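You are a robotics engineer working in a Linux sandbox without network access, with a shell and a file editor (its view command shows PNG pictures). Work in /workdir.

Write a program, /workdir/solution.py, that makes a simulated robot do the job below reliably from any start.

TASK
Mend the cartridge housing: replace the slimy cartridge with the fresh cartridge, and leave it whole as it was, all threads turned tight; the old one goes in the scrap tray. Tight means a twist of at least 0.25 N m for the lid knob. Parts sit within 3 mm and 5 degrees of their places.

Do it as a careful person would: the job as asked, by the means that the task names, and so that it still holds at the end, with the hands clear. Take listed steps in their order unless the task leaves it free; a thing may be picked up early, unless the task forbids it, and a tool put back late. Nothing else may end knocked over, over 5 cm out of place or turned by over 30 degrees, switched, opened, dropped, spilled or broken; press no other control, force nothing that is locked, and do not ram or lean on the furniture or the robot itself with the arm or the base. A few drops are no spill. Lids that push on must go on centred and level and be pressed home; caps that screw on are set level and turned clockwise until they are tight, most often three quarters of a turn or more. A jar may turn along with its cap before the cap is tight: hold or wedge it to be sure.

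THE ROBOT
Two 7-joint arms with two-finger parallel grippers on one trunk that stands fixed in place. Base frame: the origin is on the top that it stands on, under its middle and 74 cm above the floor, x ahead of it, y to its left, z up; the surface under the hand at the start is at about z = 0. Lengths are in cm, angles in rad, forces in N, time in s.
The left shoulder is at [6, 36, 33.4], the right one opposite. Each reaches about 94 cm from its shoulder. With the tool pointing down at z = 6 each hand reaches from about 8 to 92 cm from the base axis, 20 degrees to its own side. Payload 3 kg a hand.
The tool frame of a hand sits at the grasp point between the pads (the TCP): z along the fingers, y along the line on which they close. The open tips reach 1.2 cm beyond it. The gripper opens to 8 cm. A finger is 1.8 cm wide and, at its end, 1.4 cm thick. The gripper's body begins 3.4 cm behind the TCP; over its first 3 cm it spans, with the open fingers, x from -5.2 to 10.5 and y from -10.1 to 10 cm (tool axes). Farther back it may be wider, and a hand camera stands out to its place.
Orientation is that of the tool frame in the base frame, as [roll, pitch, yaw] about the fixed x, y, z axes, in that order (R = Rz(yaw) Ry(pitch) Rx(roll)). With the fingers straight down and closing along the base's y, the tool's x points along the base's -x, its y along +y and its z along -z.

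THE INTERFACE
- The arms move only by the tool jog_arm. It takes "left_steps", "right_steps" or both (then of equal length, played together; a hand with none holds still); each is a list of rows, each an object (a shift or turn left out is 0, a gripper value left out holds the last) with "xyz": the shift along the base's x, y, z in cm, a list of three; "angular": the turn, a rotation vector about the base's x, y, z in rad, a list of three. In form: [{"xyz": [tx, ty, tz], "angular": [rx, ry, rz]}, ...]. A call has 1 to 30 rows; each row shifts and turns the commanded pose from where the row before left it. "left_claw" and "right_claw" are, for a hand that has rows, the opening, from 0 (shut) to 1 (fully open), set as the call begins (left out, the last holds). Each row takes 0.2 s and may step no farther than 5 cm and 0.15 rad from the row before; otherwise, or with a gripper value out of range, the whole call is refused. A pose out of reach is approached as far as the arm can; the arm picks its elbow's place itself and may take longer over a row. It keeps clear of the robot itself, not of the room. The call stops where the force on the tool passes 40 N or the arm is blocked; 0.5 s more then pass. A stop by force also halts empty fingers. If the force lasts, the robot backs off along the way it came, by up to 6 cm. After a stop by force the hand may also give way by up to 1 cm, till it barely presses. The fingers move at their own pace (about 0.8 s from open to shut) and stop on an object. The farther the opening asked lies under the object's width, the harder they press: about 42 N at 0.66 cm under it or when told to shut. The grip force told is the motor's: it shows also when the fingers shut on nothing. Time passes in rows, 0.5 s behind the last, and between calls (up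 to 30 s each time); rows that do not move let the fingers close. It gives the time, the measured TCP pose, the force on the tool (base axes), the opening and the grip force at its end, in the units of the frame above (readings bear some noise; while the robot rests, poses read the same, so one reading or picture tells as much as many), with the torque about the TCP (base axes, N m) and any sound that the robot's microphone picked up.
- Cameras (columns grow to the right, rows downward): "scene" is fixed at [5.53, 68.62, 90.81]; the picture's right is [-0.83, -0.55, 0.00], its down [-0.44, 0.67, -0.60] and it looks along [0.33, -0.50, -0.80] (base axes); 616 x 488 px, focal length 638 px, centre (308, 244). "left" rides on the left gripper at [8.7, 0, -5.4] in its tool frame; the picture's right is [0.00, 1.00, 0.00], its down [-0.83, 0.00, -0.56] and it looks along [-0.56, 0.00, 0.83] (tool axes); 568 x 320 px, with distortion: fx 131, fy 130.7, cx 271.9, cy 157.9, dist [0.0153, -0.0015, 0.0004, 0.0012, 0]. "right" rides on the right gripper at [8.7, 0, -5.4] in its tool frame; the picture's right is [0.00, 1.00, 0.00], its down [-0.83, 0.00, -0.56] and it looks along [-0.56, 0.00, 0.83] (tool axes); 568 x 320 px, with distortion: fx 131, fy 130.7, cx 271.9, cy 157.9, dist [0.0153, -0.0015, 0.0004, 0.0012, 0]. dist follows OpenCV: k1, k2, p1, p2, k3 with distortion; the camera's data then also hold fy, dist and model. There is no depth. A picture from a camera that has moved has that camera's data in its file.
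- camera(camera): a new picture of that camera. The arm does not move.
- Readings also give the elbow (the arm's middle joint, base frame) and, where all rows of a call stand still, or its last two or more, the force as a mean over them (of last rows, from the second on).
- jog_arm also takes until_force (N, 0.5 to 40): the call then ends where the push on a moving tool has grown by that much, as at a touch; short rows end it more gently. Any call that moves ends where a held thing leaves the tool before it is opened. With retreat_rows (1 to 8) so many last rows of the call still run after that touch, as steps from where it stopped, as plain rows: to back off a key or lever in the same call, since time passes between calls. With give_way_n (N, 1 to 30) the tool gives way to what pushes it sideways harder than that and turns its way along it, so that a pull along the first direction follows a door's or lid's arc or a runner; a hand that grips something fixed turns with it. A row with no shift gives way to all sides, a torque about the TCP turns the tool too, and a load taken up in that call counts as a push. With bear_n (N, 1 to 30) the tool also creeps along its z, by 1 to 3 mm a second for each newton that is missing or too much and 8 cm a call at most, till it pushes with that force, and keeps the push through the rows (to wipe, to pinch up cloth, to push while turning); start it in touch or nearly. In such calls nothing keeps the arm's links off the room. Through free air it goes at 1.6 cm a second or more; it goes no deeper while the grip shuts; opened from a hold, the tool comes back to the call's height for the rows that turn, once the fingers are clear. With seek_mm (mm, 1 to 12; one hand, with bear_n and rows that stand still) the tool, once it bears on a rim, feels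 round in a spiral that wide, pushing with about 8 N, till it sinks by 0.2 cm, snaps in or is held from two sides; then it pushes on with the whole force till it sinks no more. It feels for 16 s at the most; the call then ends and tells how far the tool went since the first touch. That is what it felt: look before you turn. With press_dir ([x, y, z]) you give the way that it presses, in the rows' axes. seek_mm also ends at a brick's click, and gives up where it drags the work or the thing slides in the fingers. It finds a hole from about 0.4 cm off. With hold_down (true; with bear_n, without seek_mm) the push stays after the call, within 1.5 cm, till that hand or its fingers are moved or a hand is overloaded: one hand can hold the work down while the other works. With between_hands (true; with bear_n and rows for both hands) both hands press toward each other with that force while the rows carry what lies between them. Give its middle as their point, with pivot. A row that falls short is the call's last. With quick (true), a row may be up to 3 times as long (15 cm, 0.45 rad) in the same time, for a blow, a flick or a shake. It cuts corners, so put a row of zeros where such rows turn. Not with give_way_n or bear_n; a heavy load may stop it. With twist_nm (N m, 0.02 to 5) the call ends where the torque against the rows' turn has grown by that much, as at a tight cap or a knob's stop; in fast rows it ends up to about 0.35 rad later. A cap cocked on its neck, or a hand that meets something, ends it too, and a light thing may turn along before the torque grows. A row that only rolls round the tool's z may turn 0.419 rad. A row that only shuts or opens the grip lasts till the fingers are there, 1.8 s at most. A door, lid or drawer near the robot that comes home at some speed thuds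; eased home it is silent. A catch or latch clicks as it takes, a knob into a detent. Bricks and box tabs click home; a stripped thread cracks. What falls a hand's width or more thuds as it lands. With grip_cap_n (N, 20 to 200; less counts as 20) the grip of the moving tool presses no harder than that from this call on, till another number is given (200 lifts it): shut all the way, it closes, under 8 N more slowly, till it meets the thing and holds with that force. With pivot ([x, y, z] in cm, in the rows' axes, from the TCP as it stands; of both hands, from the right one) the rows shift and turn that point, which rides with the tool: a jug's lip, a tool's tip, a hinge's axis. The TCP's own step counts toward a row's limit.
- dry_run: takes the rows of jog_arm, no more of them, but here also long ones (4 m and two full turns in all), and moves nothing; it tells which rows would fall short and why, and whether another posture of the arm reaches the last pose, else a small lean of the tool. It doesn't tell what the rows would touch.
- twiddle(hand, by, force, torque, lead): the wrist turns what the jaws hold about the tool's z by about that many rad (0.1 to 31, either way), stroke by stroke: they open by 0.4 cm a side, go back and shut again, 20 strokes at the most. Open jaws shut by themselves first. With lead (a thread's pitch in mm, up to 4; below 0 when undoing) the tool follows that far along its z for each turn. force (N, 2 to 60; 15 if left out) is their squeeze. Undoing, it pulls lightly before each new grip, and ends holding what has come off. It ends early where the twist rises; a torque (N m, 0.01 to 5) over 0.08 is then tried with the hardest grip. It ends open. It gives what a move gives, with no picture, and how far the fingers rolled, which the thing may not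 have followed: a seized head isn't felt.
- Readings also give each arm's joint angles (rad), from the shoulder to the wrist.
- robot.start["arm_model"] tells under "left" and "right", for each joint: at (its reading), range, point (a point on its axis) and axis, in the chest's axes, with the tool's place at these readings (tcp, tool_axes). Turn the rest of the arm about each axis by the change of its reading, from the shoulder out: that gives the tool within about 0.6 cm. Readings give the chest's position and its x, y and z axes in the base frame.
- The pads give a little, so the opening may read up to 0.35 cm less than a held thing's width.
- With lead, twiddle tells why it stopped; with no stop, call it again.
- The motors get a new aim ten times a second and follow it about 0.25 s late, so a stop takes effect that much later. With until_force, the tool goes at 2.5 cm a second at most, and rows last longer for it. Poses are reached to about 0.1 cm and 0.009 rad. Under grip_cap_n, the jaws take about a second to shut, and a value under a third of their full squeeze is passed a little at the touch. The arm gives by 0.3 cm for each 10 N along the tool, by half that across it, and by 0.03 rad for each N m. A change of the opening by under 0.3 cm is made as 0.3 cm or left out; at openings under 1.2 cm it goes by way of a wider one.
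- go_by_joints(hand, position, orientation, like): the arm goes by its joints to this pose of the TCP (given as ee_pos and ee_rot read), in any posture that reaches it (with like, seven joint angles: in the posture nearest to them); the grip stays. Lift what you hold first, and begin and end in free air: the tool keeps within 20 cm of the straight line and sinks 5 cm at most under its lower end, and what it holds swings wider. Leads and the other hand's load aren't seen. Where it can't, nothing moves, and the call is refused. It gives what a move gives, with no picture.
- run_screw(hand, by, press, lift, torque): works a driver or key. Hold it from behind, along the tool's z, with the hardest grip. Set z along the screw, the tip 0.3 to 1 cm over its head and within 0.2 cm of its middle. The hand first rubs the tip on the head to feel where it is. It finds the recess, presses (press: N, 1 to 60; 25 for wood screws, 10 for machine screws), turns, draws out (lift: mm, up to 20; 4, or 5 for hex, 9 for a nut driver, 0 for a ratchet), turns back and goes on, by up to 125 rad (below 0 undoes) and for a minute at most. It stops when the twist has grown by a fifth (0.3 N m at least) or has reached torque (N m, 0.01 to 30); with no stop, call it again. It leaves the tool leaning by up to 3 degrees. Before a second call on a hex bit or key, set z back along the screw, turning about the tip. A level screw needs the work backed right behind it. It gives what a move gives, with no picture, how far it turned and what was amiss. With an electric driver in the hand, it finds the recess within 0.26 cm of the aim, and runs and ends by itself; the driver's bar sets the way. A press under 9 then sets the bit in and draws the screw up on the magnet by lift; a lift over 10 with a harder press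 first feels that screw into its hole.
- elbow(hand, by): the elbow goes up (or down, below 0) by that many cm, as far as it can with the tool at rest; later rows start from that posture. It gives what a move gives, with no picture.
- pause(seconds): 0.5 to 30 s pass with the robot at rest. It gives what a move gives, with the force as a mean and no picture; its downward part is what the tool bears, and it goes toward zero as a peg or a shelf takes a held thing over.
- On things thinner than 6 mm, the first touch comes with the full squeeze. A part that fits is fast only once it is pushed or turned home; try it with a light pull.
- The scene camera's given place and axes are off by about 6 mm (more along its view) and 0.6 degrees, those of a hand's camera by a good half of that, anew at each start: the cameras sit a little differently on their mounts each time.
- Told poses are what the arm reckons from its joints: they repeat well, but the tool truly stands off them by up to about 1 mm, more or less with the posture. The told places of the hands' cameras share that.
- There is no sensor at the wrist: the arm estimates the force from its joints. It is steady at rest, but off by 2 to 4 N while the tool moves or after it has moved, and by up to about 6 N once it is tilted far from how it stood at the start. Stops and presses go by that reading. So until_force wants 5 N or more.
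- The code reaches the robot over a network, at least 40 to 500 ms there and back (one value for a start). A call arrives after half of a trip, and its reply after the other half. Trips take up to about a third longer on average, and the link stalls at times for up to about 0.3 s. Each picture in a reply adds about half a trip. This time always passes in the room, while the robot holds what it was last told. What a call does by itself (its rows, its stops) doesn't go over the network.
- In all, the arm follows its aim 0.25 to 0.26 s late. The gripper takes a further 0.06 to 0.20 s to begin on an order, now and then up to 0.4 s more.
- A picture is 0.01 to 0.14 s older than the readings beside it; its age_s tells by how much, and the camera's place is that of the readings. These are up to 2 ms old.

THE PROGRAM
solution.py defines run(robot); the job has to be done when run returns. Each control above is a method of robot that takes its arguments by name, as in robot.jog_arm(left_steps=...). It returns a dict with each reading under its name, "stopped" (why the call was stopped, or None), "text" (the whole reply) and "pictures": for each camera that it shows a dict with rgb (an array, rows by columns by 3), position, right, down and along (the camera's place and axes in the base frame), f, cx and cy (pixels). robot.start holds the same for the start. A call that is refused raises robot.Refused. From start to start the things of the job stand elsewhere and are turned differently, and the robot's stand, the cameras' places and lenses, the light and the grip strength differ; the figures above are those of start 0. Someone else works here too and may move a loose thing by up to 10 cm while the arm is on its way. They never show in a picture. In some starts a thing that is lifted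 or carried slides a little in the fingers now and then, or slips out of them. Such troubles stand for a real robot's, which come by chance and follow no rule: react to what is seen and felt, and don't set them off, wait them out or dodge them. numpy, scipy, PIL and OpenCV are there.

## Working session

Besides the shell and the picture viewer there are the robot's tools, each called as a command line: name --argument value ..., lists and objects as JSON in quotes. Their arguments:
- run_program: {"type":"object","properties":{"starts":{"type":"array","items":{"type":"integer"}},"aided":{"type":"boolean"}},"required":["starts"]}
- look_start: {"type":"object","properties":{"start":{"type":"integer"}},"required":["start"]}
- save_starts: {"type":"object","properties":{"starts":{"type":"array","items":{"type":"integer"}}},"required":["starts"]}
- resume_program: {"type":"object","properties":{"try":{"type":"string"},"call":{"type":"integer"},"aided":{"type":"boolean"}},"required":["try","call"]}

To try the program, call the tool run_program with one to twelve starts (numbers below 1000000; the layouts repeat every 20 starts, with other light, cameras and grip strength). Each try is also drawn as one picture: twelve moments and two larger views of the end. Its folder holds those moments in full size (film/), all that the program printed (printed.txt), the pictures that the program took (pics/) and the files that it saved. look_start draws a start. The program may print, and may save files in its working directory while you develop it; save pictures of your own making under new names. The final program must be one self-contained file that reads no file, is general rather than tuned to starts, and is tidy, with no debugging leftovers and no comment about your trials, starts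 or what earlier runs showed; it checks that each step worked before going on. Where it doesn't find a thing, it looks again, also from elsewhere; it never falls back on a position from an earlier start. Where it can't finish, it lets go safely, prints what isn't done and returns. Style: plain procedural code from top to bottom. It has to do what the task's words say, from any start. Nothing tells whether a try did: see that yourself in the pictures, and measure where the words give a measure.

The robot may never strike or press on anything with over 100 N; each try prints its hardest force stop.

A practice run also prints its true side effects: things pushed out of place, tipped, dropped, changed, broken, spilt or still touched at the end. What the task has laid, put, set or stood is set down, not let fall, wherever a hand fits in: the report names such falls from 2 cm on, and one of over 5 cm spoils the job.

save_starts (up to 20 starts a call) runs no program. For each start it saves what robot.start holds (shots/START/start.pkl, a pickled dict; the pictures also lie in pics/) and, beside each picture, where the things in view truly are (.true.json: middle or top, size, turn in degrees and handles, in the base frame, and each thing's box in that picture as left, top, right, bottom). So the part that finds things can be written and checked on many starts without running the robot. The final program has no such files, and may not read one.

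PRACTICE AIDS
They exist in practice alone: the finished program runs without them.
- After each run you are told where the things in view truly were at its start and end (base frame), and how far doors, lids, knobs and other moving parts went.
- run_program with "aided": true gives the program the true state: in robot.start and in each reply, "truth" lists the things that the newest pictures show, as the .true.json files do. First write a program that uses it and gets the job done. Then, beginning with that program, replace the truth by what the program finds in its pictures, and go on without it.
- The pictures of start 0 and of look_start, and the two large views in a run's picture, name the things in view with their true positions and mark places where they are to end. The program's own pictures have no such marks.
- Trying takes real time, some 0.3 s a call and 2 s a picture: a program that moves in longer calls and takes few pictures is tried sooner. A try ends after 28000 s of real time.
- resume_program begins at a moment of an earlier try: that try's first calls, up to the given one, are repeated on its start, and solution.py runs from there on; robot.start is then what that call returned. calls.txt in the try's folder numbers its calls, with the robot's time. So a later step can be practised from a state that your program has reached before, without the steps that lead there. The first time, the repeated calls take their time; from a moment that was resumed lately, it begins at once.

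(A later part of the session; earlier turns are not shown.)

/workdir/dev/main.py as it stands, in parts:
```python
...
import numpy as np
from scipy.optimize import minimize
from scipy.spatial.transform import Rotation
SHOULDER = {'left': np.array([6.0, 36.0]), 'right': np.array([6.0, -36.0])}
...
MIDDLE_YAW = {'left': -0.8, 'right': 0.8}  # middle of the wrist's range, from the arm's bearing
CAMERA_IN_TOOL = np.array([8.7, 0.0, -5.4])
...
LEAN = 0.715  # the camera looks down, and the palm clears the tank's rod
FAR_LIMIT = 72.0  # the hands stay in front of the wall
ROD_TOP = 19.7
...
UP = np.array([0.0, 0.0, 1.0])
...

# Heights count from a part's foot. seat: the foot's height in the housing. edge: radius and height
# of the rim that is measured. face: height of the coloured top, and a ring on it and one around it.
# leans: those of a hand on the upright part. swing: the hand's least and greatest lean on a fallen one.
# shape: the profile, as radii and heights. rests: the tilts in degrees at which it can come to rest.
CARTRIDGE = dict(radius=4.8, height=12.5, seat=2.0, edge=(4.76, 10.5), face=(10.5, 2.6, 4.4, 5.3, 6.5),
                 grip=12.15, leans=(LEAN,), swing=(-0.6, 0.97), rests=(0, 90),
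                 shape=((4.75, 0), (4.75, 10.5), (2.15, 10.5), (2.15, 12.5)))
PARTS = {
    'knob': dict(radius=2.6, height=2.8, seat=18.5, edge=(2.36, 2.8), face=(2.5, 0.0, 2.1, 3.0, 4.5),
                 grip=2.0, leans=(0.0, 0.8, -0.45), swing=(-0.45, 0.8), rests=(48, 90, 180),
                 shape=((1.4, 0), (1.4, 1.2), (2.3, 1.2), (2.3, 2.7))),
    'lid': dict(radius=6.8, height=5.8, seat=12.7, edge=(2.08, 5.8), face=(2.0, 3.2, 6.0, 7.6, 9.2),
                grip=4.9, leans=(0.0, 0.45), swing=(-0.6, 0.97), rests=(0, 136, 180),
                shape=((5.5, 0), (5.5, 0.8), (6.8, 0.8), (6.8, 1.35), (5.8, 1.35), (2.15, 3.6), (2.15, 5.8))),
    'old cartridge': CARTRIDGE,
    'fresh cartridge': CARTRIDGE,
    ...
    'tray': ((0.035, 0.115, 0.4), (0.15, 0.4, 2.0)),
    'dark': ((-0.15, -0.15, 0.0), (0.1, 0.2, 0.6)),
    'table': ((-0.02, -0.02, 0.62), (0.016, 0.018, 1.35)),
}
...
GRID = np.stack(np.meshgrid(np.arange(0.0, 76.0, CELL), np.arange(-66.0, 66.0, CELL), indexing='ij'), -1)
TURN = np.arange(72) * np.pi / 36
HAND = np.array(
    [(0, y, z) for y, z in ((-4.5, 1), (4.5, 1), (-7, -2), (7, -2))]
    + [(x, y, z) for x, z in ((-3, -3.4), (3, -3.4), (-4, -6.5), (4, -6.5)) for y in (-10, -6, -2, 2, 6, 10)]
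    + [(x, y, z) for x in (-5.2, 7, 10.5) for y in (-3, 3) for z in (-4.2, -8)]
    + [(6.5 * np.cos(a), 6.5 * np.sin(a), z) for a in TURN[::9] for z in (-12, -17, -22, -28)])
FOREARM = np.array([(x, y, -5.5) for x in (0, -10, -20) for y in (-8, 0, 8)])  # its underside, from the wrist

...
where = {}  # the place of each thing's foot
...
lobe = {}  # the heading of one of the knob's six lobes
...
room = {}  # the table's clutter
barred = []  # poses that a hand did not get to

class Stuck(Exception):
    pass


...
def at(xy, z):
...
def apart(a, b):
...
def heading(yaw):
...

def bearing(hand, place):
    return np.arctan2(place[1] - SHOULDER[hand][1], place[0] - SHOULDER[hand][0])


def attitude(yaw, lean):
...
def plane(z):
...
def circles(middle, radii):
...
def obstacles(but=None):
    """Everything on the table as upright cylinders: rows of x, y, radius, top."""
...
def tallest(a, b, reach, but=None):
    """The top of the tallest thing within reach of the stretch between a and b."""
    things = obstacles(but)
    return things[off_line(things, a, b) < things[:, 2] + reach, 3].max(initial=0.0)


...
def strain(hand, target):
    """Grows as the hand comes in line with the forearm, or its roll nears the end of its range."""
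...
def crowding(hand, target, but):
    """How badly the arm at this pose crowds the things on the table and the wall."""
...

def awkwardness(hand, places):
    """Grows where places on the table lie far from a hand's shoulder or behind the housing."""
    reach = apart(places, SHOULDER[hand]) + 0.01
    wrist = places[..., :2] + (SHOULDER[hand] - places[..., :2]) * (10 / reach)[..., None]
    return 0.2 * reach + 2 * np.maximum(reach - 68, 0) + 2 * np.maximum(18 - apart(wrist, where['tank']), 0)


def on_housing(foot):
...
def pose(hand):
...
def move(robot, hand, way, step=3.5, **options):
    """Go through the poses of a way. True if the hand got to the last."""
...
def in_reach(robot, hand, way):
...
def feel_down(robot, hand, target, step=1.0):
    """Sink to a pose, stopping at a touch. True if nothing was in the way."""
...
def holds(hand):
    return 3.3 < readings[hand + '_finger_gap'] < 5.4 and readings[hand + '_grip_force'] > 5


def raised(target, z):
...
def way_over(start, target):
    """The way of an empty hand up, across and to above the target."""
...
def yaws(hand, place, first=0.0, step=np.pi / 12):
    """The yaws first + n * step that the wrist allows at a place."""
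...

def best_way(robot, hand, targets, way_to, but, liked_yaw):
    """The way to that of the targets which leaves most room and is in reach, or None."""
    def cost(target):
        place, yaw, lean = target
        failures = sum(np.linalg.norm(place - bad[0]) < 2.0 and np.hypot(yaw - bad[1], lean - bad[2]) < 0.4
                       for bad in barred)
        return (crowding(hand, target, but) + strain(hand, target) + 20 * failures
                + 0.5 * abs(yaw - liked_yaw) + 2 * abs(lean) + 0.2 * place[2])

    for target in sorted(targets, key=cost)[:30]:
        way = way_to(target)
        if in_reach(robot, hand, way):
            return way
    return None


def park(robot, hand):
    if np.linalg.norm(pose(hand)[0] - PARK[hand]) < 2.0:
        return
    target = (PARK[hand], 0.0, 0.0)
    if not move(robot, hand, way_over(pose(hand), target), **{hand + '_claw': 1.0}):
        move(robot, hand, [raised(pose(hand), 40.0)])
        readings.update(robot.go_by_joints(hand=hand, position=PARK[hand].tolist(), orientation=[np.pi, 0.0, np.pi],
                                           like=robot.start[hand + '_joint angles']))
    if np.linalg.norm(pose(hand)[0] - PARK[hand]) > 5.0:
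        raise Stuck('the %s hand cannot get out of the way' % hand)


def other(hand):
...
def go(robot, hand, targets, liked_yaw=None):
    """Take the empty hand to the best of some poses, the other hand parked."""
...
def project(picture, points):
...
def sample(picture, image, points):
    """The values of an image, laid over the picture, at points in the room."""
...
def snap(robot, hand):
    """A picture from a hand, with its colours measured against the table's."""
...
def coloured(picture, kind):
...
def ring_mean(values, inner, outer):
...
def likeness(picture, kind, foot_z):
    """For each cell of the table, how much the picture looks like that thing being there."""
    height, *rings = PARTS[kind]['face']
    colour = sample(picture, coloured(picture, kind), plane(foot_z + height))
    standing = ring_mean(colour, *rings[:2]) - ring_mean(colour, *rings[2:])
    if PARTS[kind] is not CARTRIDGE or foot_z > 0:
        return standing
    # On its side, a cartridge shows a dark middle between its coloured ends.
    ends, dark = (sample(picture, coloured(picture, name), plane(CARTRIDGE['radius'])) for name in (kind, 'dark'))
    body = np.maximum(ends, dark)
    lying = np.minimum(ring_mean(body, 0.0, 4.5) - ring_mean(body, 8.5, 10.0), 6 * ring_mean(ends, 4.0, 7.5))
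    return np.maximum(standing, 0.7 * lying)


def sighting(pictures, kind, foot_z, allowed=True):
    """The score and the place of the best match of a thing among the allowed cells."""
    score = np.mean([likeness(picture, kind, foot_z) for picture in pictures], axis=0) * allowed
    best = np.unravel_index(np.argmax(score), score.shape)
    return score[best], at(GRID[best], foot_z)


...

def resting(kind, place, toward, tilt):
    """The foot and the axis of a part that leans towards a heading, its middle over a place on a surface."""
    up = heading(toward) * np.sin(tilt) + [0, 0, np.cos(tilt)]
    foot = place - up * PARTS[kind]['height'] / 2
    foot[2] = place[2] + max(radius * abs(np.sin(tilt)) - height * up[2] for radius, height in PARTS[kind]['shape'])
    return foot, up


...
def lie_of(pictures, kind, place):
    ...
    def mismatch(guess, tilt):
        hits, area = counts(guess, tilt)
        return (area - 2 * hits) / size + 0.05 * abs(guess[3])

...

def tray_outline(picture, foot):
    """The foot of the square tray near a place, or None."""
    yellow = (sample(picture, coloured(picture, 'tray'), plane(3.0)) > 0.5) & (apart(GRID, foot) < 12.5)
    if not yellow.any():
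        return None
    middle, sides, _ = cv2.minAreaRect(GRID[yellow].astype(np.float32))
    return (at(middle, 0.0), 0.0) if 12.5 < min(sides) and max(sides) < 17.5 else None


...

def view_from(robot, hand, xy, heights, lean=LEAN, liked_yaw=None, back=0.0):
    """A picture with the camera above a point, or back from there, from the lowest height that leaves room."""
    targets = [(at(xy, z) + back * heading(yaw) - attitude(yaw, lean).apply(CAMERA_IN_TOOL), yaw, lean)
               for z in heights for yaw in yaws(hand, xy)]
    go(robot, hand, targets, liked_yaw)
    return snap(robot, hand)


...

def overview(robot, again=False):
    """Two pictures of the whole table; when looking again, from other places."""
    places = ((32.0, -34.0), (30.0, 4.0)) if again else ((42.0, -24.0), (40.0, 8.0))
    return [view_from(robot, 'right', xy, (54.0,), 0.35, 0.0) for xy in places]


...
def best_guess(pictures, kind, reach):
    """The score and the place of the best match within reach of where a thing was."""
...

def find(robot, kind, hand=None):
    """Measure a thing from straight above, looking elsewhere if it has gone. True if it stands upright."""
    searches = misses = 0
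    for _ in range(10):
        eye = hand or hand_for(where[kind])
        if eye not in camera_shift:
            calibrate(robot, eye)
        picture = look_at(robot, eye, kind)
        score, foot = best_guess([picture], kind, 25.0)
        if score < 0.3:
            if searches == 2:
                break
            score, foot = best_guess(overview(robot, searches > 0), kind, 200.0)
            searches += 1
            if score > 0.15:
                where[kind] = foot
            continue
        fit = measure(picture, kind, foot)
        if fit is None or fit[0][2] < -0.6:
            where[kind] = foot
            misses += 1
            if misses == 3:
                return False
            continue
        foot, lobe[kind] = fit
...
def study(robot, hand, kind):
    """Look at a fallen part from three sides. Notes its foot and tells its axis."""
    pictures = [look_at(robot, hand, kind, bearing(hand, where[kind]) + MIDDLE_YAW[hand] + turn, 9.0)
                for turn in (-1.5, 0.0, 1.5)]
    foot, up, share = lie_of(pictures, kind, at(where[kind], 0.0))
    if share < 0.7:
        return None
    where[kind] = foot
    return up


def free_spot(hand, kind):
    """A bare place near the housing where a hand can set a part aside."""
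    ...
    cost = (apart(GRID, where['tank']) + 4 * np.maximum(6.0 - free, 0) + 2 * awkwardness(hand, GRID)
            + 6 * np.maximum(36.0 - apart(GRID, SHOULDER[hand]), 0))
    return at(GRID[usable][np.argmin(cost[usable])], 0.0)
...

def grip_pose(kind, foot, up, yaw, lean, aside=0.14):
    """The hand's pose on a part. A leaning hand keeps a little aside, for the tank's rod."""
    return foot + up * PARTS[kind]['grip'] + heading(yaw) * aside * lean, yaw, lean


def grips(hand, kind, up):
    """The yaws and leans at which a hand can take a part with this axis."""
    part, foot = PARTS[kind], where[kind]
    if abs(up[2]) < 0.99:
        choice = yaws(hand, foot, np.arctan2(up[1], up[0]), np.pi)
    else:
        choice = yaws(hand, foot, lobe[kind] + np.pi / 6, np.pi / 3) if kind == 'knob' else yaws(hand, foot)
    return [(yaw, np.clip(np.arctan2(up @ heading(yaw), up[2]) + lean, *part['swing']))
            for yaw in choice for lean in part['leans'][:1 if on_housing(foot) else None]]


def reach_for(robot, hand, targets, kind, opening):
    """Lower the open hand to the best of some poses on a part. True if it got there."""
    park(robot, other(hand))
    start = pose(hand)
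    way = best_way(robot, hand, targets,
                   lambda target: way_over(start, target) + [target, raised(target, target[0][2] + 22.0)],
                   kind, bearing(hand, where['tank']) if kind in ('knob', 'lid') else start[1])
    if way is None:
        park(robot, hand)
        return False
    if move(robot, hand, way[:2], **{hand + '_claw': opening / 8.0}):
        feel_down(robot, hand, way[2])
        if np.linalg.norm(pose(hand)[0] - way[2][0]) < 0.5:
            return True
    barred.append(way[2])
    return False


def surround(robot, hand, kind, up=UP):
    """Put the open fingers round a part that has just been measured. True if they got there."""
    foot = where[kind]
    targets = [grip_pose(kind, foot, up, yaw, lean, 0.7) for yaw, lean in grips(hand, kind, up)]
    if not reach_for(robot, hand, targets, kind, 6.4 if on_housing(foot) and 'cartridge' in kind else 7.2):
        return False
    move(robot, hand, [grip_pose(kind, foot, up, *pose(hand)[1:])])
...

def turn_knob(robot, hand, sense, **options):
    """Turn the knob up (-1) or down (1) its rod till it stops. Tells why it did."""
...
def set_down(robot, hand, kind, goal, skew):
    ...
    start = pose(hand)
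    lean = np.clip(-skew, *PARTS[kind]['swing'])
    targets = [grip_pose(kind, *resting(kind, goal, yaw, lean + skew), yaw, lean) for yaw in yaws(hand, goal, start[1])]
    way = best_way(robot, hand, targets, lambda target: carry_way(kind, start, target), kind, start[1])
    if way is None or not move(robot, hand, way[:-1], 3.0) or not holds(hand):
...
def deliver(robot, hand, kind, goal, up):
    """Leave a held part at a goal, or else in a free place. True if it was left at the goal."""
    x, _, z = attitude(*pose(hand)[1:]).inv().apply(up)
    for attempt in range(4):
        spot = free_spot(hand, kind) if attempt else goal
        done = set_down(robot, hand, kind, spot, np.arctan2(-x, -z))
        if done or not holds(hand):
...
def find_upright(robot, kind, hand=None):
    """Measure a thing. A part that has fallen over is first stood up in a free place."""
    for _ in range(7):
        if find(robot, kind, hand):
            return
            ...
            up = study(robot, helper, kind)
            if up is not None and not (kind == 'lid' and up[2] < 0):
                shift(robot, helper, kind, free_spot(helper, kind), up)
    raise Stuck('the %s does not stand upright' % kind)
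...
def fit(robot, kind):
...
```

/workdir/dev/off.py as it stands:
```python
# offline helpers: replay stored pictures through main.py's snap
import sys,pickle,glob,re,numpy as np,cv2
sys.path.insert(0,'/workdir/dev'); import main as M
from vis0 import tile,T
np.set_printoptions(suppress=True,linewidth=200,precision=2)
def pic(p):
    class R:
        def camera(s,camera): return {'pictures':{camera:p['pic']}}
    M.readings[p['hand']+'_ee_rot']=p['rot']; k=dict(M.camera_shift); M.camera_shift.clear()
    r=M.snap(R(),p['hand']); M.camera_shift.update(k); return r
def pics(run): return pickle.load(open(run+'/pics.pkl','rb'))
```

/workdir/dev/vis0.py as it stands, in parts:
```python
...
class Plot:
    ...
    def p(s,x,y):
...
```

View /tmp/a.png

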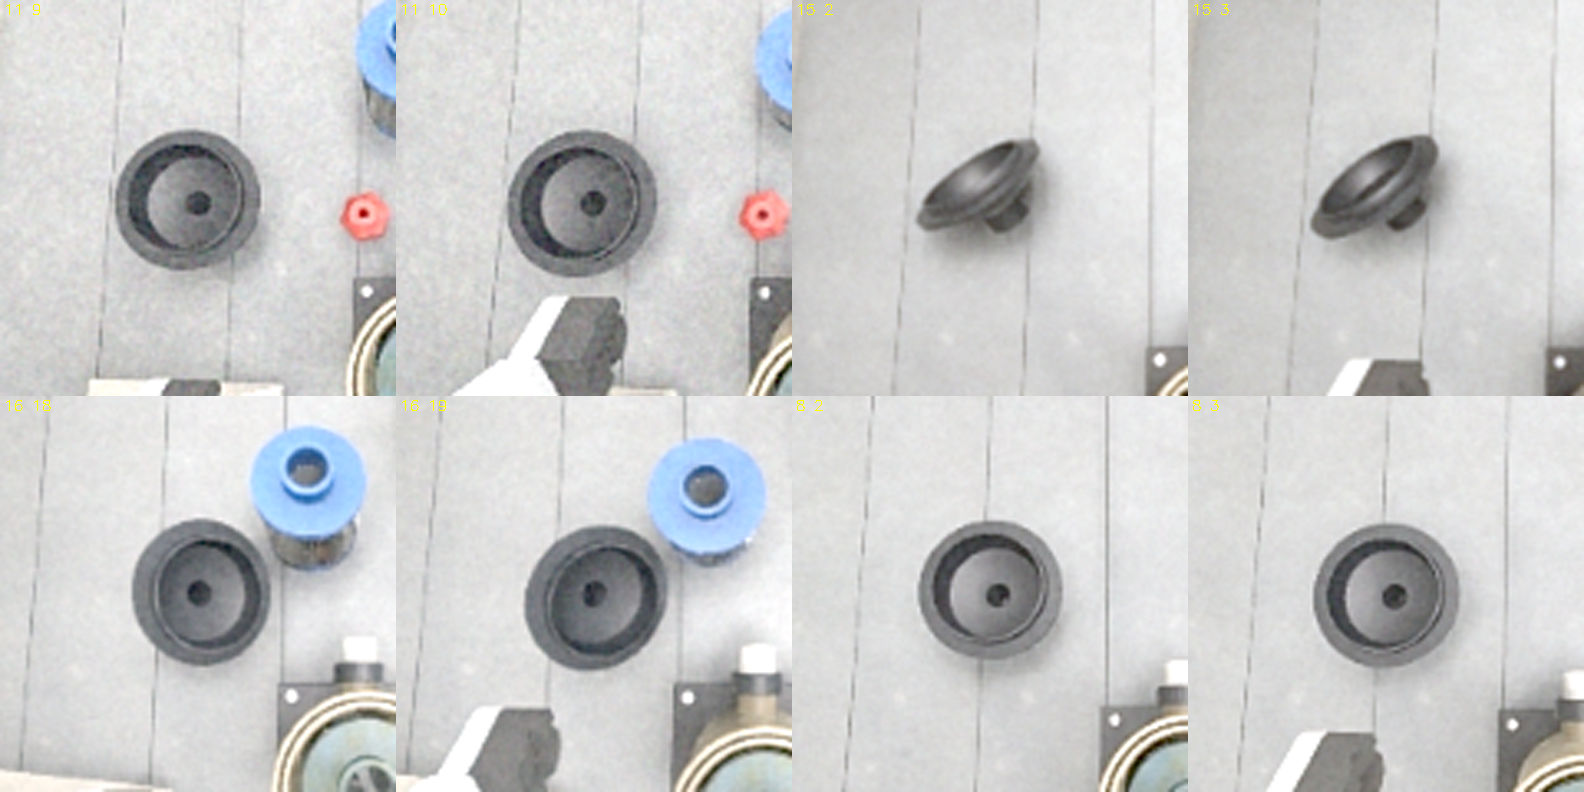

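```bash
cd /workdir; cp dev/main.py dev/main_v2.py; python3 - <<'E'
import re
s=open('dev/main.py').read()
a=s.index('def resting('); b=s.index('def tray_outline(')
new='''def axis(toward, tilt):
    return heading(toward) * np.sin(tilt) + UP * np.cos(tilt)


def resting(kind, place, up):
    """The foot of a part with this axis whose middle is over a place on a surface."""
    foot = place - up * PARTS[kind]['height'] / 2
    foot[2] = place[2] + max(radius * np.hypot(*up[:2]) - height * up[2] for radius, height in PARTS[kind]['shape'])
    return foot


def silhouette(picture, kind, foot, up):
    """The pixels in which a picture would show a part's colour."""
    radii, heights = np.transpose(PARTS[kind]['shape'])
    turn = Rotation.from_euler('ZY', [np.arctan2(up[1], up[0]), np.arccos(up[2])]).as_matrix()
    upright = circles(np.outer(heights, UP)[:, None], radii)[:, ::3]
    rings = (np.stack(project(picture, foot + upright @ turn.T), -1) * 16).astype(np.int32)
    eye = (picture['position'] - foot) @ up
    mask = np.zeros(picture['open'].shape, np.uint8)
    for index in np.argsort(-np.maximum(heights[:-1] - eye, eye - heights[1:])):
        cv2.fillConvexPoly(mask, cv2.convexHull(np.vstack(rings[index:index + 2])),
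                           int(index != PARTS[kind].get('pleats')), shift=4)
    return mask


def lie_of(pictures, kind, place):
    """Match a part near a place to some pictures: its foot, its axis and the share that matches."""
    masks = [coloured(picture, kind).astype(np.uint8) for picture in pictures]
    seen = [picture['open'].astype(np.uint8) for picture in pictures]

    def lie(guess):
        up = axis(*guess[3:])
        return resting(kind, place + guess[:3], up), up

    def counts(guess):
        drawn = [silhouette(picture, kind, *lie(guess)) for picture in pictures]
        return [sum(cv2.countNonZero(a & b) for a, b in zip(drawn, layers)) for layers in (masks, seen)]

    def mismatch(guess):
        hits, area = counts(guess)
        return area - BONUS * hits

    reach = PARTS[kind]['radius']
    bounds = [(-reach, reach), (-reach, reach), (0.0, 1.2), (-4.0, 4.0), (0.0, np.pi)]
    guess = differential_evolution(mismatch, bounds, STRAT, maxiter=ITER, popsize=POP, tol=0, seed=0, polish=False, recombination=0.9).x
    hits, area = counts(guess)
    return (*lie(guess), hits / max(area, 1))


'''
s=s[:a]+new+s[b:]
s=s.replace('from scipy.optimize import minimize','from scipy.optimize import differential_evolution')
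s=s.replace("shape=((4.75, 0), (4.75, 10.5), (2.15, 10.5), (2.15, 12.5)))","pleats=1, shape=((4.75, 0), (4.75, 0.7), (4.75, 9.8), (4.75, 10.5), (2.15, 10.5), (2.15, 12.5)))")
s=s.replace("class Stuck","BONUS, STRAT, ITER, POP = 2, 'randtobest1bin', 70, 14\n\n\nclass Stuck")
open('dev/main.py','w').write(s)
E
cat > /tmp/l3.py <<'E'
import sys,time; sys.path.insert(0,'/workdir/dev')
from off import *
from multiprocessing import Pool
cv2.setNumThreads(1)
NAME={'knob':'lid knob','fresh cartridge':'fresh cartridge','old cartridge':'slimy cartridge','lid':'housing lid'}
for a in sys.argv[1:]:
    k,v=a.split('='); setattr(M,k,eval(v))
cases=[('025_start0',[16,19,22],'old cartridge'),('025_start15',[17,20,23],'old cartridge'),('025_start2',[29,33,34],'old cartridge'),('025_start3',[31,32,35],'fresh cartridge'),('025_start4',[15,18,21],'old cartridge'),('025_start5',[25,29,30],'old cartridge'),('025_start9',[36,37,40],'old cartridge'),
 ('018_start11',[9,10],'lid'),('018_start15',[2,3],'lid'),('018_start16',[18,19],'lid'),('018_start8',[2,3],'lid')]
# study triples from logs
for r in sorted(glob.glob('runs/025_*')):
    L=open(r+'/log.txt').read().split('\n'); n=0
    for i,l in enumerate(L):
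        m=re.search(r'> study\s+\w+ (knob|old cartridge|fresh cartridge)',l)
        if m:
            idx=[int(x.split('snap')[1].split()[0]) for x in L[i:i+60] if ' snap ' in x][:3]
            if not any(c[0]==r[5:] and c[2]==m[1] and len(c)>3 for c in cases): cases.append((r[5:],idx,m[1],1))
def one(c):
    P=pics('runs/'+c[0]); Q=[pic(P[i]) for i in c[1]]; kind=c[2]
    t=[x for i in c[1] for x in P[i]['truth'] if x['name']==NAME[kind]][0]
    rng=np.random.default_rng(1); out=[]
    for k in range(2):
        t0=time.time(); place=M.at(np.array(t['centre'][:2])+rng.uniform(-1,1,2)*M.PARTS[kind]['radius']*0.6,0)
        foot,up,share=M.lie_of(Q,kind,place)
        out.append('err %s tilt %3.0f/%3d head %4.0f share %.2f %.0fs'%(foot+up*M.PARTS[kind]['height']/2-t['centre'],np.degrees(np.arccos(up[2])),t['tilt'],np.degrees(np.arctan2(up[1],up[0])),share,time.time()-t0))
    return '%s %s %s yaw %s\n     %s'%(c[0],c[1],kind,t['yaw'],'\n     '.join(out))
with Pool(8) as p: print('\n'.join(p.map(one,cases,1)))
E
nproc; time python3 /tmp/l3.py
```

```text
2multiprocessing.pool.RemoteTraceback: 
"""
Traceback (most recent call last):
TypeError: lie_of.<locals>.mismatch() takes 1 positional argument but 15 were given

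The above exception was the direct cause of the following exception:

Traceback (most recent call last):
  File "/tmp/l3.py", line 24, in one
    foot,up,share=M.lie_of(Q,kind,place)
                  ~~~~~~~~^^^^^^^^^^^^^^
  File "/workdir/dev/main.py", line 458, in lie_of
    guess = differential_evolution(mismatch, bounds, STRAT, maxiter=ITER, popsize=POP, tol=0, seed=0, polish=False, recombination=0.9).x
            ~~~~~~~~~~~~~~~~~~~~~~^^^^^^^^^^^^^^^^^^^^^^^^^^^^^^^^^^^^^^^^^^^^^^^^^^^^^^^^^^^^^^^^^^^^^^^^^^^^^^^^^^^^^^^^^^^^^^^^^^^^
RuntimeError: The map-like callable must be of the form f(func, iterable), returning a sequence of numbers the same length as 'iterable'
"""

The above exception was the direct cause of the following exception:

Traceback (most recent call last):
  File "/tmp/l3.py", line 27, in <module>
    with Pool(8) as p: print('\n'.join(p.map(one,cases,1)))
                                       ~~~~~^^^^^^^^^^^^^
RuntimeError: The map-like callable must be of the form f(func, iterable), returning a sequence of numbers the same length as 'iterable'

real	0m1.045s
user	0m1.088s
sys	0m0.758s
```

```bash
cd /workdir; sed -i 's/bounds, STRAT, maxiter/bounds, strategy=STRAT, maxiter/' dev/main.py; sed -i 's/Pool(8)/Pool(2)/' /tmp/l3.py; time OMP_NUM_THREADS=1 python3 /tmp/l3.py
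```

```text
025_start0 [16, 19, 22] old cartridge yaw -177.0
     err [ 0.13 -0.19 -0.05] tilt  90/ 87 head   81 share 0.65 2s
     err [ 0.21 -0.24 -0.05] tilt  90/ 87 head   81 share 0.65 2s
025_start15 [17, 20, 23] old cartridge yaw 171.0
     err [ 0.05 -0.3  -0.15] tilt  90/ 87 head   78 share 0.75 2s
     err [ 0.04 -0.32 -0.15] tilt  90/ 87 head   77 share 0.74 2s
025_start2 [29, 33, 34] old cartridge yaw -98.0
     err [ 0.11  0.03 -0.34] tilt  66/ 66 head  156 share 0.78 2s
     err [ 1.58 -0.65 -1.07] tilt 116/ 66 head  -24 share 0.77 2s
025_start3 [31, 32, 35] fresh cartridge yaw -163.0
     err [-0.11 -0.07  0.15] tilt  90/ 90 head  106 share 0.89 2s
     err [-0.04 -0.06  0.15] tilt  90/ 90 head  107 share 0.89 2s
025_start4 [15, 18, 21] old cartridge yaw 52.0
     err [-0.03 -0.14  0.03] tilt  91/ 90 head  143 share 0.87 2s
     err [-0.02 -0.16  0.01] tilt  91/ 90 head  142 share 0.87 2s
025_start5 [25, 29, 30] old cartridge yaw -8.0
     err [ 0.36  0.13 -0.15] tilt  90/ 87 head   91 share 0.55 2s
     err [ 0.48  0.16 -0.14] tilt  90/ 87 head   90 share 0.55 2s
025_start9 [36, 37, 40] old cartridge yaw 170.0
     err [ 0.54  1.46 -0.24] tilt  90/ 90 head -103 share 0.59 2s
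     err [ 0.46  1.5  -0.24] tilt  90/ 90 head -104 share 0.59 2s
018_start11 [9, 10] lid yaw -132.0
     err [0.18 0.47 0.15] tilt 176/180 head -142 share 0.89 2s
     err [0.18 0.47 0.16] tilt 176/180 head -142 share 0.89 2s
018_start15 [2, 3] lid yaw -88.0
     err [ 1.23 -1.53  1.27] tilt  24/136 head  -57 share 0.84 2s
     err [-0.58  0.28  0.01] tilt 147/136 head  123 share 0.92 2s
018_start16 [18, 19] lid yaw -100.0
     err [-0.63  0.09 -0.32] tilt 172/136 head -175 share 0.83 2s
     err [-2.38  0.94  2.85] tilt  48/136 head  156 share 0.84 2s
018_start8 [2, 3] lid yaw -110.0
     err [-0.75  0.19  0.36] tilt 170/180 head -144 share 0.93 2s
     err [0.01 0.18 2.03] tilt  10/180 head   90 share 0.94 2s
025_start1 [12, 13, 14] knob yaw 96.0
     err [0.13 0.13 0.15] tilt  57/ 55 head -129 share 0.97 2s
     err [0.1  0.17 0.2 ] tilt  57/ 55 head -129 share 0.97 2s
025_start11 [9, 10, 11] knob yaw 38.0
     err [0.22 0.16 0.48] tilt  86/ 90 head  127 share 0.96 2s
     err [-0.05  0.28  0.1 ] tilt  73/ 90 head  121 share 0.96 2s
025_start13 [9, 10, 11] knob yaw -75.0
     err [ 0.9  -0.08  0.93] tilt 119/ 55 head  132 share 0.89 2s
     err [ 0.6  -0.28  0.21] tilt  57/ 55 head  108 share 0.90 2s
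025_start16 [12, 13, 14] knob yaw 166.0
     err [-0.16 -0.02 -0.  ] tilt 179/180 head  120 share 0.96 2s
     err [-0.18 -0.02 -0.01] tilt 180/180 head  -59 share 0.96 2s
025_start2 [9, 10, 11] knob yaw -127.0
     err [-0.01 -0.05 -0.01] tilt 170/168 head   98 share 0.98 2s
     err [ 0.14  0.06 -0.02] tilt 166/168 head  176 share 0.98 2s
025_start2 [35, 36, 37] old cartridge yaw -98.0
     err [-0.06  0.   -0.3 ] tilt  66/ 66 head  156 share 0.75 2s
     err [-0.06  0.   -0.31] tilt  66/ 66 head  155 share 0.75 2s
025_start3 [12, 13, 14] knob yaw -157.0
     err [-0.03 -0.21  0.  ] tilt  49/ 90 head  -55 share 0.93 2s
     err [-0.1  -0.06  0.15] tilt  87/ 90 head  -67 share 0.97 2s
025_start5 [12, 13, 14] knob yaw 130.0
     err [ 0.38 -0.06 -0.31] tilt 179/ 56 head  -21 share 0.95 2s
     err [ 0.38 -0.17 -0.39] tilt 179/ 56 head   40 share 0.95 2s
025_start5 [31, 32, 33] old cartridge yaw -8.0
     err [ 0.35 -0.25 -0.08] tilt  90/ 87 head   96 share 0.58 2s
     err [ 0.36 -0.24 -0.09] tilt  90/ 87 head   96 share 0.58 2s
025_start7 [12, 13, 14] knob yaw 163.0
     err [ 0.03 -0.08 -0.07] tilt 179/180 head  -54 share 0.96 2s
     err [ 0.04 -0.07 -0.09] tilt 180/180 head  -54 share 0.97 2s
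025_start9 [9, 10, 11] knob yaw 164.0
     err [-0.04 -0.06  0.1 ] tilt  89/ 90 head -105 share 0.94 2s
     err [-0.03 -0.07  0.11] tilt  89/ 90 head -105 share 0.94 2s
real	0m45.839s
user	1m29.154s
sys	0m0.159s
```

```bash
cd /workdir; python3 - <<'E'
s=open('dev/main.py').read()
a=s.index("    reach = PARTS[kind]['radius']\n    bounds"); b=s.index("    hits, area = counts(guess)\n    return (*lie")
s=s[:a]+'''    reach = PARTS[kind]['radius']
    fits = [differential_evolution(mismatch, [(-reach, reach), (-reach, reach), (0.0, 1.2), (-4.0, 4.0), tilts],
                                   strategy=STRAT, maxiter=ITER, popsize=POP, recombination=0.9, tol=0, seed=0, polish=False)
            for tilts in np.radians([(0, 35), (35, 72), (72, 115), (115, 158), (158, 180)])]
    guess = min(fits, key=lambda fit: fit.fun).x
'''+s[b:]
s=s.replace("'randtobest1bin', 70, 14","'randtobest1bin', 60, 10")
open('dev/main.py','w').write(s)
E
time OMP_NUM_THREADS=1 python3 /tmp/l3.py
```

```text
025_start0 [16, 19, 22] old cartridge yaw -177.0
     err [ 0.25 -0.25 -0.05] tilt  90/ 87 head   80 share 0.65 7s
     err [ 0.28 -0.29 -0.05] tilt  90/ 87 head   79 share 0.65 7s
025_start15 [17, 20, 23] old cartridge yaw 171.0
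     err [-0.37 -2.1  -0.14] tilt  90/ 87 head -101 share 0.56 7s
     err [ 0.03 -0.28 -0.14] tilt  90/ 87 head   77 share 0.74 7s
025_start2 [29, 33, 34] old cartridge yaw -98.0
     err [ 0.09  0.02 -0.34] tilt  66/ 66 head  155 share 0.78 7s
     err [ 0.12  0.03 -0.33] tilt  66/ 66 head  156 share 0.78 7s
025_start3 [31, 32, 35] fresh cartridge yaw -163.0
     err [-0.05 -0.06  0.15] tilt  90/ 90 head  107 share 0.89 7s
     err [ 0.62 -1.62  0.32] tilt  92/ 90 head  -73 share 0.84 7s
025_start4 [15, 18, 21] old cartridge yaw 52.0
     err [-0.04 -0.18 -0.05] tilt  90/ 90 head  142 share 0.87 7s
     err [-0.02 -0.14  0.03] tilt  91/ 90 head  143 share 0.86 7s
025_start5 [25, 29, 30] old cartridge yaw -8.0
     err [ 0.4   0.14 -0.13] tilt  90/ 87 head   92 share 0.55 7s
     err [ 0.48  0.16 -0.15] tilt  90/ 87 head   90 share 0.55 7s
025_start9 [36, 37, 40] old cartridge yaw 170.0
     err [ 0.54  1.46 -0.24] tilt  90/ 90 head -103 share 0.59 7s
     err [ 0.56  1.47 -0.25] tilt  90/ 90 head -103 share 0.59 7s
018_start11 [9, 10] lid yaw -132.0
     err [1.13 0.33 1.68] tilt   6/180 head  116 share 0.90 5s
     err [1.12 0.26 1.71] tilt   6/180 head  131 share 0.90 5s
018_start15 [2, 3] lid yaw -88.0
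     err [-0.6   0.3   0.05] tilt 147/136 head  122 share 0.92 5s
     err [-0.61  0.26  0.01] tilt 148/136 head  121 share 0.91 5s
018_start16 [18, 19] lid yaw -100.0
     err [ 0.09 -0.16  0.36] tilt 133/136 head  -24 share 0.84 5s
     err [-2.36  0.92  2.83] tilt  47/136 head  156 share 0.84 5s
018_start8 [2, 3] lid yaw -110.0
     err [-0.02  0.24  2.14] tilt  10/180 head   92 share 0.94 5s
     err [-0.03  0.25  2.16] tilt  11/180 head   92 share 0.94 5s
025_start1 [12, 13, 14] knob yaw 96.0
     err [0.14 0.16 0.2 ] tilt  57/ 55 head -129 share 0.97 6s
     err [0.14 0.15 0.18] tilt  57/ 55 head -130 share 0.97 6s
025_start11 [9, 10, 11] knob yaw 38.0
     err [0.19 0.15 0.35] tilt  87/ 90 head  127 share 0.96 6s
     err [0.24 0.18 0.54] tilt  87/ 90 head  127 share 0.96 6s
025_start13 [9, 10, 11] knob yaw -75.0
     err [0.3  0.23 0.42] tilt  52/ 55 head  -33 share 0.90 6s
     err [ 0.61 -0.25  0.31] tilt  59/ 55 head  106 share 0.89 6s
025_start16 [12, 13, 14] knob yaw 166.0
     err [-0.24 -0.01  0.14] tilt 174/180 head   28 share 0.96 6s
     err [-0.2   0.02  0.04] tilt 178/180 head    1 share 0.96 6s
025_start2 [9, 10, 11] knob yaw -127.0
     err [ 0.11  0.07 -0.05] tilt 166/168 head  176 share 0.98 6s
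     err [ 0.01 -0.05 -0.  ] tilt 170/168 head   98 share 0.98 6s
025_start2 [35, 36, 37] old cartridge yaw -98.0
     err [-0.06  0.   -0.3 ] tilt  66/ 66 head  156 share 0.75 7s
     err [-0.06  0.   -0.3 ] tilt  66/ 66 head  155 share 0.75 7s
025_start3 [12, 13, 14] knob yaw -157.0
     err [-0.1  -0.04  0.19] tilt  86/ 90 head  -67 share 0.97 6s
     err [-0.04 -0.06  0.13] tilt  87/ 90 head  -66 share 0.97 6s
025_start5 [12, 13, 14] knob yaw 130.0
     err [0.45 0.39 0.11] tilt  43/ 56 head -146 share 0.96 6s
     err [-0.06  0.25  0.79] tilt 121/ 56 head   23 share 0.97 6s
025_start5 [31, 32, 33] old cartridge yaw -8.0
     err [ 0.52 -0.28 -0.12] tilt  90/ 87 head   94 share 0.58 7s
     err [ 0.35 -0.25 -0.12] tilt  90/ 87 head   96 share 0.58 7s
025_start7 [12, 13, 14] knob yaw 163.0
     err [ 0.05 -0.09 -0.08] tilt 180/180 head -139 share 0.96 6s
     err [ 0.04 -0.11 -0.03] tilt 180/180 head  -24 share 0.96 6s
025_start9 [9, 10, 11] knob yaw 164.0
     err [-0.17 -0.35 -0.25] tilt  35/ 90 head  -99 share 0.88 6s
     err [-0.17 -0.36 -0.25] tilt  34/ 90 head  -99 share 0.88 6s
real	2m18.012s
user	4m29.194s
sys	0m0.288s
```

```bash
cd /workdir; python3 - <<'E'
s=open('dev/main.py').read()
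def rep(a,b,n=1):
    global s
    assert s.count(a)>=1,a
    assert n!=1 or s.count(a)==1,(a,s.count(a))
    s=s.replace(a,b)
def between(a,b,new):
    global s
    i=s.index(a); j=s.index(b,i); s=s[:i]+new+s[j:]
rep("BONUS, STRAT, ITER, POP = 'X'" if 0 else "BONUS, STRAT, ITER, POP = 2, 'randtobest1bin', 60, 10\n\n\n","")
rep("area - BONUS * hits","area - 2 * hits")
between("    reach = PARTS[kind]['radius']\n    fits","    guess = min(fits",'''    near = [(-PARTS[kind]['radius'], PARTS[kind]['radius'])] * 2 + [(0.0, 1.2)]
    fits = [differential_evolution(mismatch, near + [(toward - 1.0, toward + 1.0), tilts], strategy='randtobest1bin',
                                   maxiter=50, popsize=7, recombination=0.9, tol=0, seed=0, polish=False)
            for toward in TURN[::18] for tilts in ((0.0, 1.3), (1.3, 2.0), (2.0, np.pi))]
''')
between("# Heights count from","    'old cartridge': CARTRIDGE",'''# Heights count from a part's foot. seat: the foot's height in the housing. edge: radius and height
# of the rim that is measured. face: height of the coloured top, and a ring on it and one around it.
# leans: those of a hand on the upright part. shape: the profile, as radii and heights.
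# pleats: the stretch of the profile that lacks the part's colour.
CARTRIDGE = dict(radius=4.8, height=12.5, seat=2.0, edge=(4.76, 10.5), face=(10.5, 2.6, 4.4, 5.3, 6.5),
                 grip=12.15, leans=(LEAN,), pleats=1,
                 shape=((4.75, 0), (4.75, 0.7), (4.75, 9.8), (4.75, 10.5), (2.15, 10.5), (2.15, 12.5)))
PARTS = {
    'knob': dict(radius=2.6, height=2.8, seat=18.5, edge=(2.36, 2.8), face=(2.5, 0.0, 2.1, 3.0, 4.5),
                 grip=2.0, leans=(0.0, 0.4, 0.8, -0.45), shape=((1.4, 0), (1.4, 1.2), (2.3, 1.2), (2.3, 2.7))),
    'lid': dict(radius=6.8, height=5.8, seat=12.7, edge=(2.08, 5.8), face=(2.0, 3.2, 6.0, 7.6, 9.2),
                grip=4.9, leans=(0.0, 0.45),
                shape=((5.5, 0), (5.5, 0.8), (6.8, 0.8), (6.8, 1.35), (5.8, 1.35), (2.15, 3.6), (2.15, 5.8))),
''')
rep("    'dark': ((-0.15, -0.15, 0.0), (0.1, 0.2, 0.6)),\n","")
rep("FAR_LIMIT = 72.0","SWING = (-0.6, 0.92)  # the leans at which a hand can set a part on the table\nFAR_LIMIT = 72.0")
between("HAND = np.array(","FOREARM =",'''HAND = np.array(
    [(x, y, z) for x, wide, z in ((-0.9, 5, 1.2), (0.9, 5, 1.2), (0, 7, -2)) for y in (-wide, wide)]
    + [(x, y, z) for x, z in ((-3, -4.3), (3, -4.3), (-4, -7), (4, -7)) for y in (-10, -6, -2, 2, 6, 10)]
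    + [(x, y, z) for x, z in ((-5.2, -4.5), (-5.2, -8), (6.5, -4.5), (10, -5.4), (10.5, -8)) for y in (-3, 3)]
    + [(6.5 * np.cos(a), 6.5 * np.sin(a), z) for a in TURN[::9] for z in (-12, -17, -22, -28)])
''')
between("    things = obstacles(but)\n    beside","def awkwardness",'''    if points[:, 2].min() < 0.2:
        return np.inf
    things = obstacles(but)
    gaps = np.dstack([apart(points[:, None], things) - things[:, 2], points[:, None, 2] - things[:, 3]])
    gap = (np.linalg.norm(np.maximum(gaps, 0), axis=2) + 2 * np.minimum(gaps.max(2), 0)).min(1)
    return (np.maximum(3.0 - gap, 0) ** 2).sum() / 4 + 10 * np.maximum(points[:, 0] - FAR_LIMIT, 0).sum()


''')
between("def best_way(","def park(",'''def best_way(robot, hand, targets, way_to, but, liked_yaw, drawback=lambda yaw, lean: 0.0):
    """The way to that of the targets which leaves most room and is in reach, or None."""
    def cost(target):
        place, yaw, lean = target
        failures = sum(np.linalg.norm(place - bad[0]) < 2.0 and np.hypot(yaw - bad[1], lean - bad[2]) < 0.4
                       for bad in barred)
        return (crowding(hand, target, but) + strain(hand, target) + drawback(yaw, lean) + 20 * failures
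                + 0.5 * abs(yaw - liked_yaw) + 2 * abs(lean) + 0.2 * place[2])

    costs = np.array([cost(target) for target in targets])
    for index in np.argsort(costs)[:60]:
        way = way_to(targets[index])
        if costs[index] < np.inf and in_reach(robot, hand, way):
            return way
    return None


''')
between("    # On its side, a cartridge","def sighting",'''    # On its side, a cartridge shows little more of its colour than the rims of its ends.
    ends = ring_mean(sample(picture, coloured(picture, kind), plane(CARTRIDGE['radius'])), 0.0, 7.0)
    return np.maximum(standing, 0.45 * np.tanh(14 * ring_mean(ends, 0.0, 4.0)))


''')
between("def view_from(","def overview(",'''def view_from(robot, hand, xy, heights, lean=LEAN, liked_yaw=None, side=None):
    """A picture with the camera above a point, or off to one side, from the lowest height that leaves room."""
    targets = [(at(xy, z) + (0.0 if side is None else 11.0 * heading(yaw + side))
                - attitude(yaw, lean).apply(CAMERA_IN_TOOL), yaw, lean) for z in heights for yaw in yaws(hand, xy)]
    go(robot, hand, targets, liked_yaw)
    return snap(robot, hand)


def look_at(robot, hand, kind, liked_yaw=None, side=None):
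    low = 36.0 if kind == 'tray' or apart(where[kind], where['tank']) < 8 else PARTS[kind]['height'] + 17.0
    return view_from(robot, hand, where[kind], (low, low + 10.0), LEAN, liked_yaw, side)


''')
rep('''def find(robot, kind, hand=None):''','''def search(robot, kind, again):
    score, foot = best_guess(overview(robot, again), kind, 200.0)
    if score > 0.15:
        where[kind] = foot


def find(robot, kind, hand=None):''')
rep('''            score, foot = best_guess(overview(robot, searches > 0), kind, 200.0)
            searches += 1
            if score > 0.15:
                where[kind] = foot
''','''            search(robot, kind, searches > 0)
            searches += 1
''')
between("    pictures = [look_at(robot, hand, kind, bearing(hand, where[kind])","        return None\n    where[kind] = foot\n    return up",'''    pictures = [look_at(robot, hand, kind, bearing(hand, where[kind]) + MIDDLE_YAW[hand] + side, side)
                for side in (-1.2, 0.0, 1.2)]
    foot, up, share = lie_of(pictures, kind, at(where[kind], 0.0))
    if share < 0.45:
''')
rep("np.maximum(36.0 - apart(GRID, SHOULDER[hand]), 0)","np.maximum(39.0 - apart(GRID, SHOULDER[hand]), 0)")
between("def grip_pose(","def turn_knob",'''def grip_pose(kind, foot, up, yaw, lean, aside=0.14):
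    """The hand's pose on a part. A leaning hand keeps a little aside, for the tank's rod."""
    place = foot + up * PARTS[kind]['grip'] + heading(yaw) * aside * lean
    return at(place, max(place[2], 1.8)), yaw, lean


def slant(up, yaw, lean):
    """How far a part's axis leans towards one finger of a hand, and how much more than the hand it leans back."""
    x, y, z = attitude(yaw, lean).inv().apply(up)
    return abs(np.arcsin(y)), np.arctan2(-x, -z)


def tilt_left(up, yaw, lean):
    """The least tilt with which a hand can set down a part that it takes so."""
    across, skew = slant(up, yaw, lean)
    return np.arccos(np.cos(across) * np.cos(skew + np.clip(-skew, *SWING)))


def grips(hand, kind, up):
    """The yaws and leans at which a hand can take a part with this axis."""
    foot = where[kind]
    if up[2] > 0.99:
        choice = yaws(hand, foot, lobe[kind] + np.pi / 6, np.pi / 3) if kind == 'knob' else yaws(hand, foot)
        return [(yaw, lean) for yaw in choice for lean in PARTS[kind]['leans'][:1 if on_housing(foot) else None]]
    every = [(yaw, lean) for yaw in yaws(hand, foot, np.arctan2(up[1], up[0])) for lean in np.arange(-0.75, 1.1, 0.15)]
    return [grip for grip in every if kind == 'knob' or (np.abs(slant(up, *grip)) < (0.3, 1.3)).all()]


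def reach_for(robot, hand, targets, kind, up, opening):
    """Lower the open hand to the best of some poses on a part. True if it got there."""
    park(robot, other(hand))
    start = pose(hand)
    way = best_way(robot, hand, targets,
                   lambda target: way_over(start, target) + [target, raised(target, target[0][2] + 22.0)],
                   kind, bearing(hand, where['tank']) if kind in ('knob', 'lid') else start[1],
                   lambda yaw, lean: 15 * tilt_left(up, yaw, lean))
    if way is None:
        park(robot, hand)
        return False
    if move(robot, hand, way[:2], **{hand + '_claw': opening / 8.0}):
        feel_down(robot, hand, way[2])
        if np.linalg.norm(pose(hand)[0] - way[2][0]) < 0.5:
            return True
    barred.append(way[2])
    return False


def surround(robot, hand, kind, up=UP):
    """Put the open fingers round a part that has just been measured. True if they got there."""
    foot = where[kind]
    targets = [grip_pose(kind, foot, up, yaw, lean, 0.7) for yaw, lean in grips(hand, kind, up)]
    if not reach_for(robot, hand, targets, kind, up, 6.4 if on_housing(foot) and 'cartridge' in kind else 7.2):
        return False
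    move(robot, hand, [grip_pose(kind, foot, up, *pose(hand)[1:])])
    return True


''')
rep("return 3.3 < readings","return 2.0 < readings")
rep('''    lean = np.clip(-skew, *PARTS[kind]['swing'])
    targets = [grip_pose(kind, *resting(kind, goal, yaw, lean + skew), yaw, lean) for yaw in yaws(hand, goal, start[1])]
''','''    lean = np.clip(-skew, *SWING)
    axes = {yaw: axis(yaw, lean + skew) for yaw in yaws(hand, goal, start[1])}
    targets = [grip_pose(kind, resting(kind, goal, up), up, yaw, lean) for yaw, up in axes.items()]
''')
rep('''    x, _, z = attitude(*pose(hand)[1:]).inv().apply(up)
''','''    skew = slant(up, *pose(hand)[1:])[1]
''')
rep("spot, np.arctan2(-x, -z))","spot, skew)")
rep('''    for _ in range(7):
        if find(robot, kind, hand):''','''    for attempt in range(8):
        if find(robot, kind, hand):''')
rep('''            if up is not None and not (kind == 'lid' and up[2] < 0):
''','''            if up is None:
                search(robot, kind, attempt % 2)
            elif not (kind == 'lid' and up[2] < 0):
''')
# axis() belongs with the geometry
i=s.index("def axis("); j=s.index("def resting("); ax=s[i:j]; s=s[:i]+s[j:]
rep("def bearing(",ax+"def bearing(")
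open('dev/main.py','w').write(s)
E
grep -n "^class Stuck" -B4 dev/main.py; time OMP_NUM_THREADS=1 python3 /tmp/l3.py
```

```text
73-room = {}  # the table's clutter
74-barred = []  # poses that a hand did not get to
75-
76-
77:class Stuck(Exception):
025_start0 [16, 19, 22] old cartridge yaw -177.0
     err [ 0.55 -0.34 -0.05] tilt  90/ 87 head   81 share 0.65 10s
     err [ 0.28 -0.27 -0.04] tilt  90/ 87 head   79 share 0.65 11s
025_start15 [17, 20, 23] old cartridge yaw 171.0
     err [ 0.06 -0.3  -0.14] tilt  90/ 87 head   77 share 0.74 10s
     err [ 0.02 -0.29 -0.14] tilt  90/ 87 head   77 share 0.75 11s
025_start2 [29, 33, 34] old cartridge yaw -98.0
     err [ 0.09 -0.01 -0.31] tilt  66/ 66 head  155 share 0.78 11s
     err [ 0.11  0.02 -0.34] tilt  66/ 66 head  155 share 0.78 11s
025_start3 [31, 32, 35] fresh cartridge yaw -163.0
     err [-0.05 -0.07  0.15] tilt  90/ 90 head  107 share 0.89 11s
     err [-0.04 -0.06  0.15] tilt  90/ 90 head  107 share 0.89 11s
025_start4 [15, 18, 21] old cartridge yaw 52.0
     err [-0.04 -0.17 -0.  ] tilt  90/ 90 head  141 share 0.87 11s
     err [-0.02 -0.08 -0.02] tilt  90/ 90 head  142 share 0.87 11s
025_start5 [25, 29, 30] old cartridge yaw -8.0
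     err [ 0.15  0.06 -0.15] tilt  90/ 87 head   93 share 0.55 11s
     err [ 0.33  0.1  -0.13] tilt  90/ 87 head   91 share 0.55 11s
025_start9 [36, 37, 40] old cartridge yaw 170.0
     err [ 0.54  1.47 -0.25] tilt  90/ 90 head -103 share 0.59 11s
     err [ 0.62  1.46 -0.25] tilt  90/ 90 head -104 share 0.59 11s
018_start11 [9, 10] lid yaw -132.0
     err [1.16 0.2  1.65] tilt   5/180 head  146 share 0.90 8s
     err [0.88 0.47 1.9 ] tilt   8/180 head  123 share 0.90 8s
018_start15 [2, 3] lid yaw -88.0
     err [-0.58  0.32  0.02] tilt 148/136 head  125 share 0.91 7s
     err [-0.58  0.22  0.02] tilt 148/136 head  121 share 0.91 8s
018_start16 [18, 19] lid yaw -100.0
     err [ 0.09 -0.17  0.34] tilt 133/136 head  -24 share 0.84 8s
     err [ 0.09 -0.16  0.45] tilt 132/136 head  -24 share 0.84 8s
018_start8 [2, 3] lid yaw -110.0
     err [-0.69  0.17  0.31] tilt 171/180 head -144 share 0.93 8s
     err [-0.04  0.27  2.17] tilt  11/180 head   92 share 0.94 8s
025_start1 [12, 13, 14] knob yaw 96.0
     err [0.15 0.15 0.18] tilt  57/ 55 head -129 share 0.97 9s
     err [0.14 0.15 0.19] tilt  57/ 55 head -130 share 0.97 9s
025_start11 [9, 10, 11] knob yaw 38.0
     err [0.14 0.14 0.36] tilt  87/ 90 head  128 share 0.96 9s
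     err [0.22 0.17 0.49] tilt  86/ 90 head  128 share 0.96 9s
025_start13 [9, 10, 11] knob yaw -75.0
     err [0.26 0.23 0.35] tilt  50/ 55 head  -33 share 0.90 9s
     err [0.34 0.25 0.43] tilt  52/ 55 head  -35 share 0.90 10s
025_start16 [12, 13, 14] knob yaw 166.0
     err [-0.21  0.03  0.06] tilt 177/180 head  -29 share 0.96 10s
     err [-0.25 -0.01  0.1 ] tilt 176/180 head  -10 share 0.96 10s
025_start2 [9, 10, 11] knob yaw -127.0
     err [ 0.   -0.03 -0.02] tilt 170/168 head   98 share 0.98 10s
     err [ 0.06 -0.02  0.01] tilt 170/168 head  114 share 0.98 9s
025_start2 [35, 36, 37] old cartridge yaw -98.0
     err [-0.06  0.   -0.3 ] tilt  66/ 66 head  156 share 0.74 11s
     err [-0.07 -0.   -0.29] tilt  66/ 66 head  156 share 0.74 11s
025_start3 [12, 13, 14] knob yaw -157.0
     err [-0.11 -0.08  0.14] tilt  86/ 90 head  -67 share 0.97 9s
     err [-0.11 -0.07  0.14] tilt  87/ 90 head  -67 share 0.97 9s
025_start5 [12, 13, 14] knob yaw 130.0
     err [0.09 0.16 0.43] tilt  62/ 56 head   43 share 0.97 9s
     err [0.05 0.15 0.48] tilt  62/ 56 head   46 share 0.97 9s
025_start5 [31, 32, 33] old cartridge yaw -8.0
     err [ 0.52 -0.29 -0.14] tilt  90/ 87 head   94 share 0.58 11s
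     err [ 0.45 -0.2  -0.14] tilt  90/ 87 head   94 share 0.58 11s
025_start7 [12, 13, 14] knob yaw 163.0
     err [ 0.05 -0.09 -0.06] tilt 180/180 head   36 share 0.96 10s
     err [ 0.02 -0.11 -0.05] tilt 180/180 head  -27 share 0.96 9s
025_start9 [9, 10, 11] knob yaw 164.0
     err [-0.04 -0.06  0.1 ] tilt  89/ 90 head -105 share 0.94 9s
     err [-0.04 -0.06  0.11] tilt  89/ 90 head -105 share 0.94 9s
real	3m37.772s
user	7m2.992s
sys	0m0.447s
```

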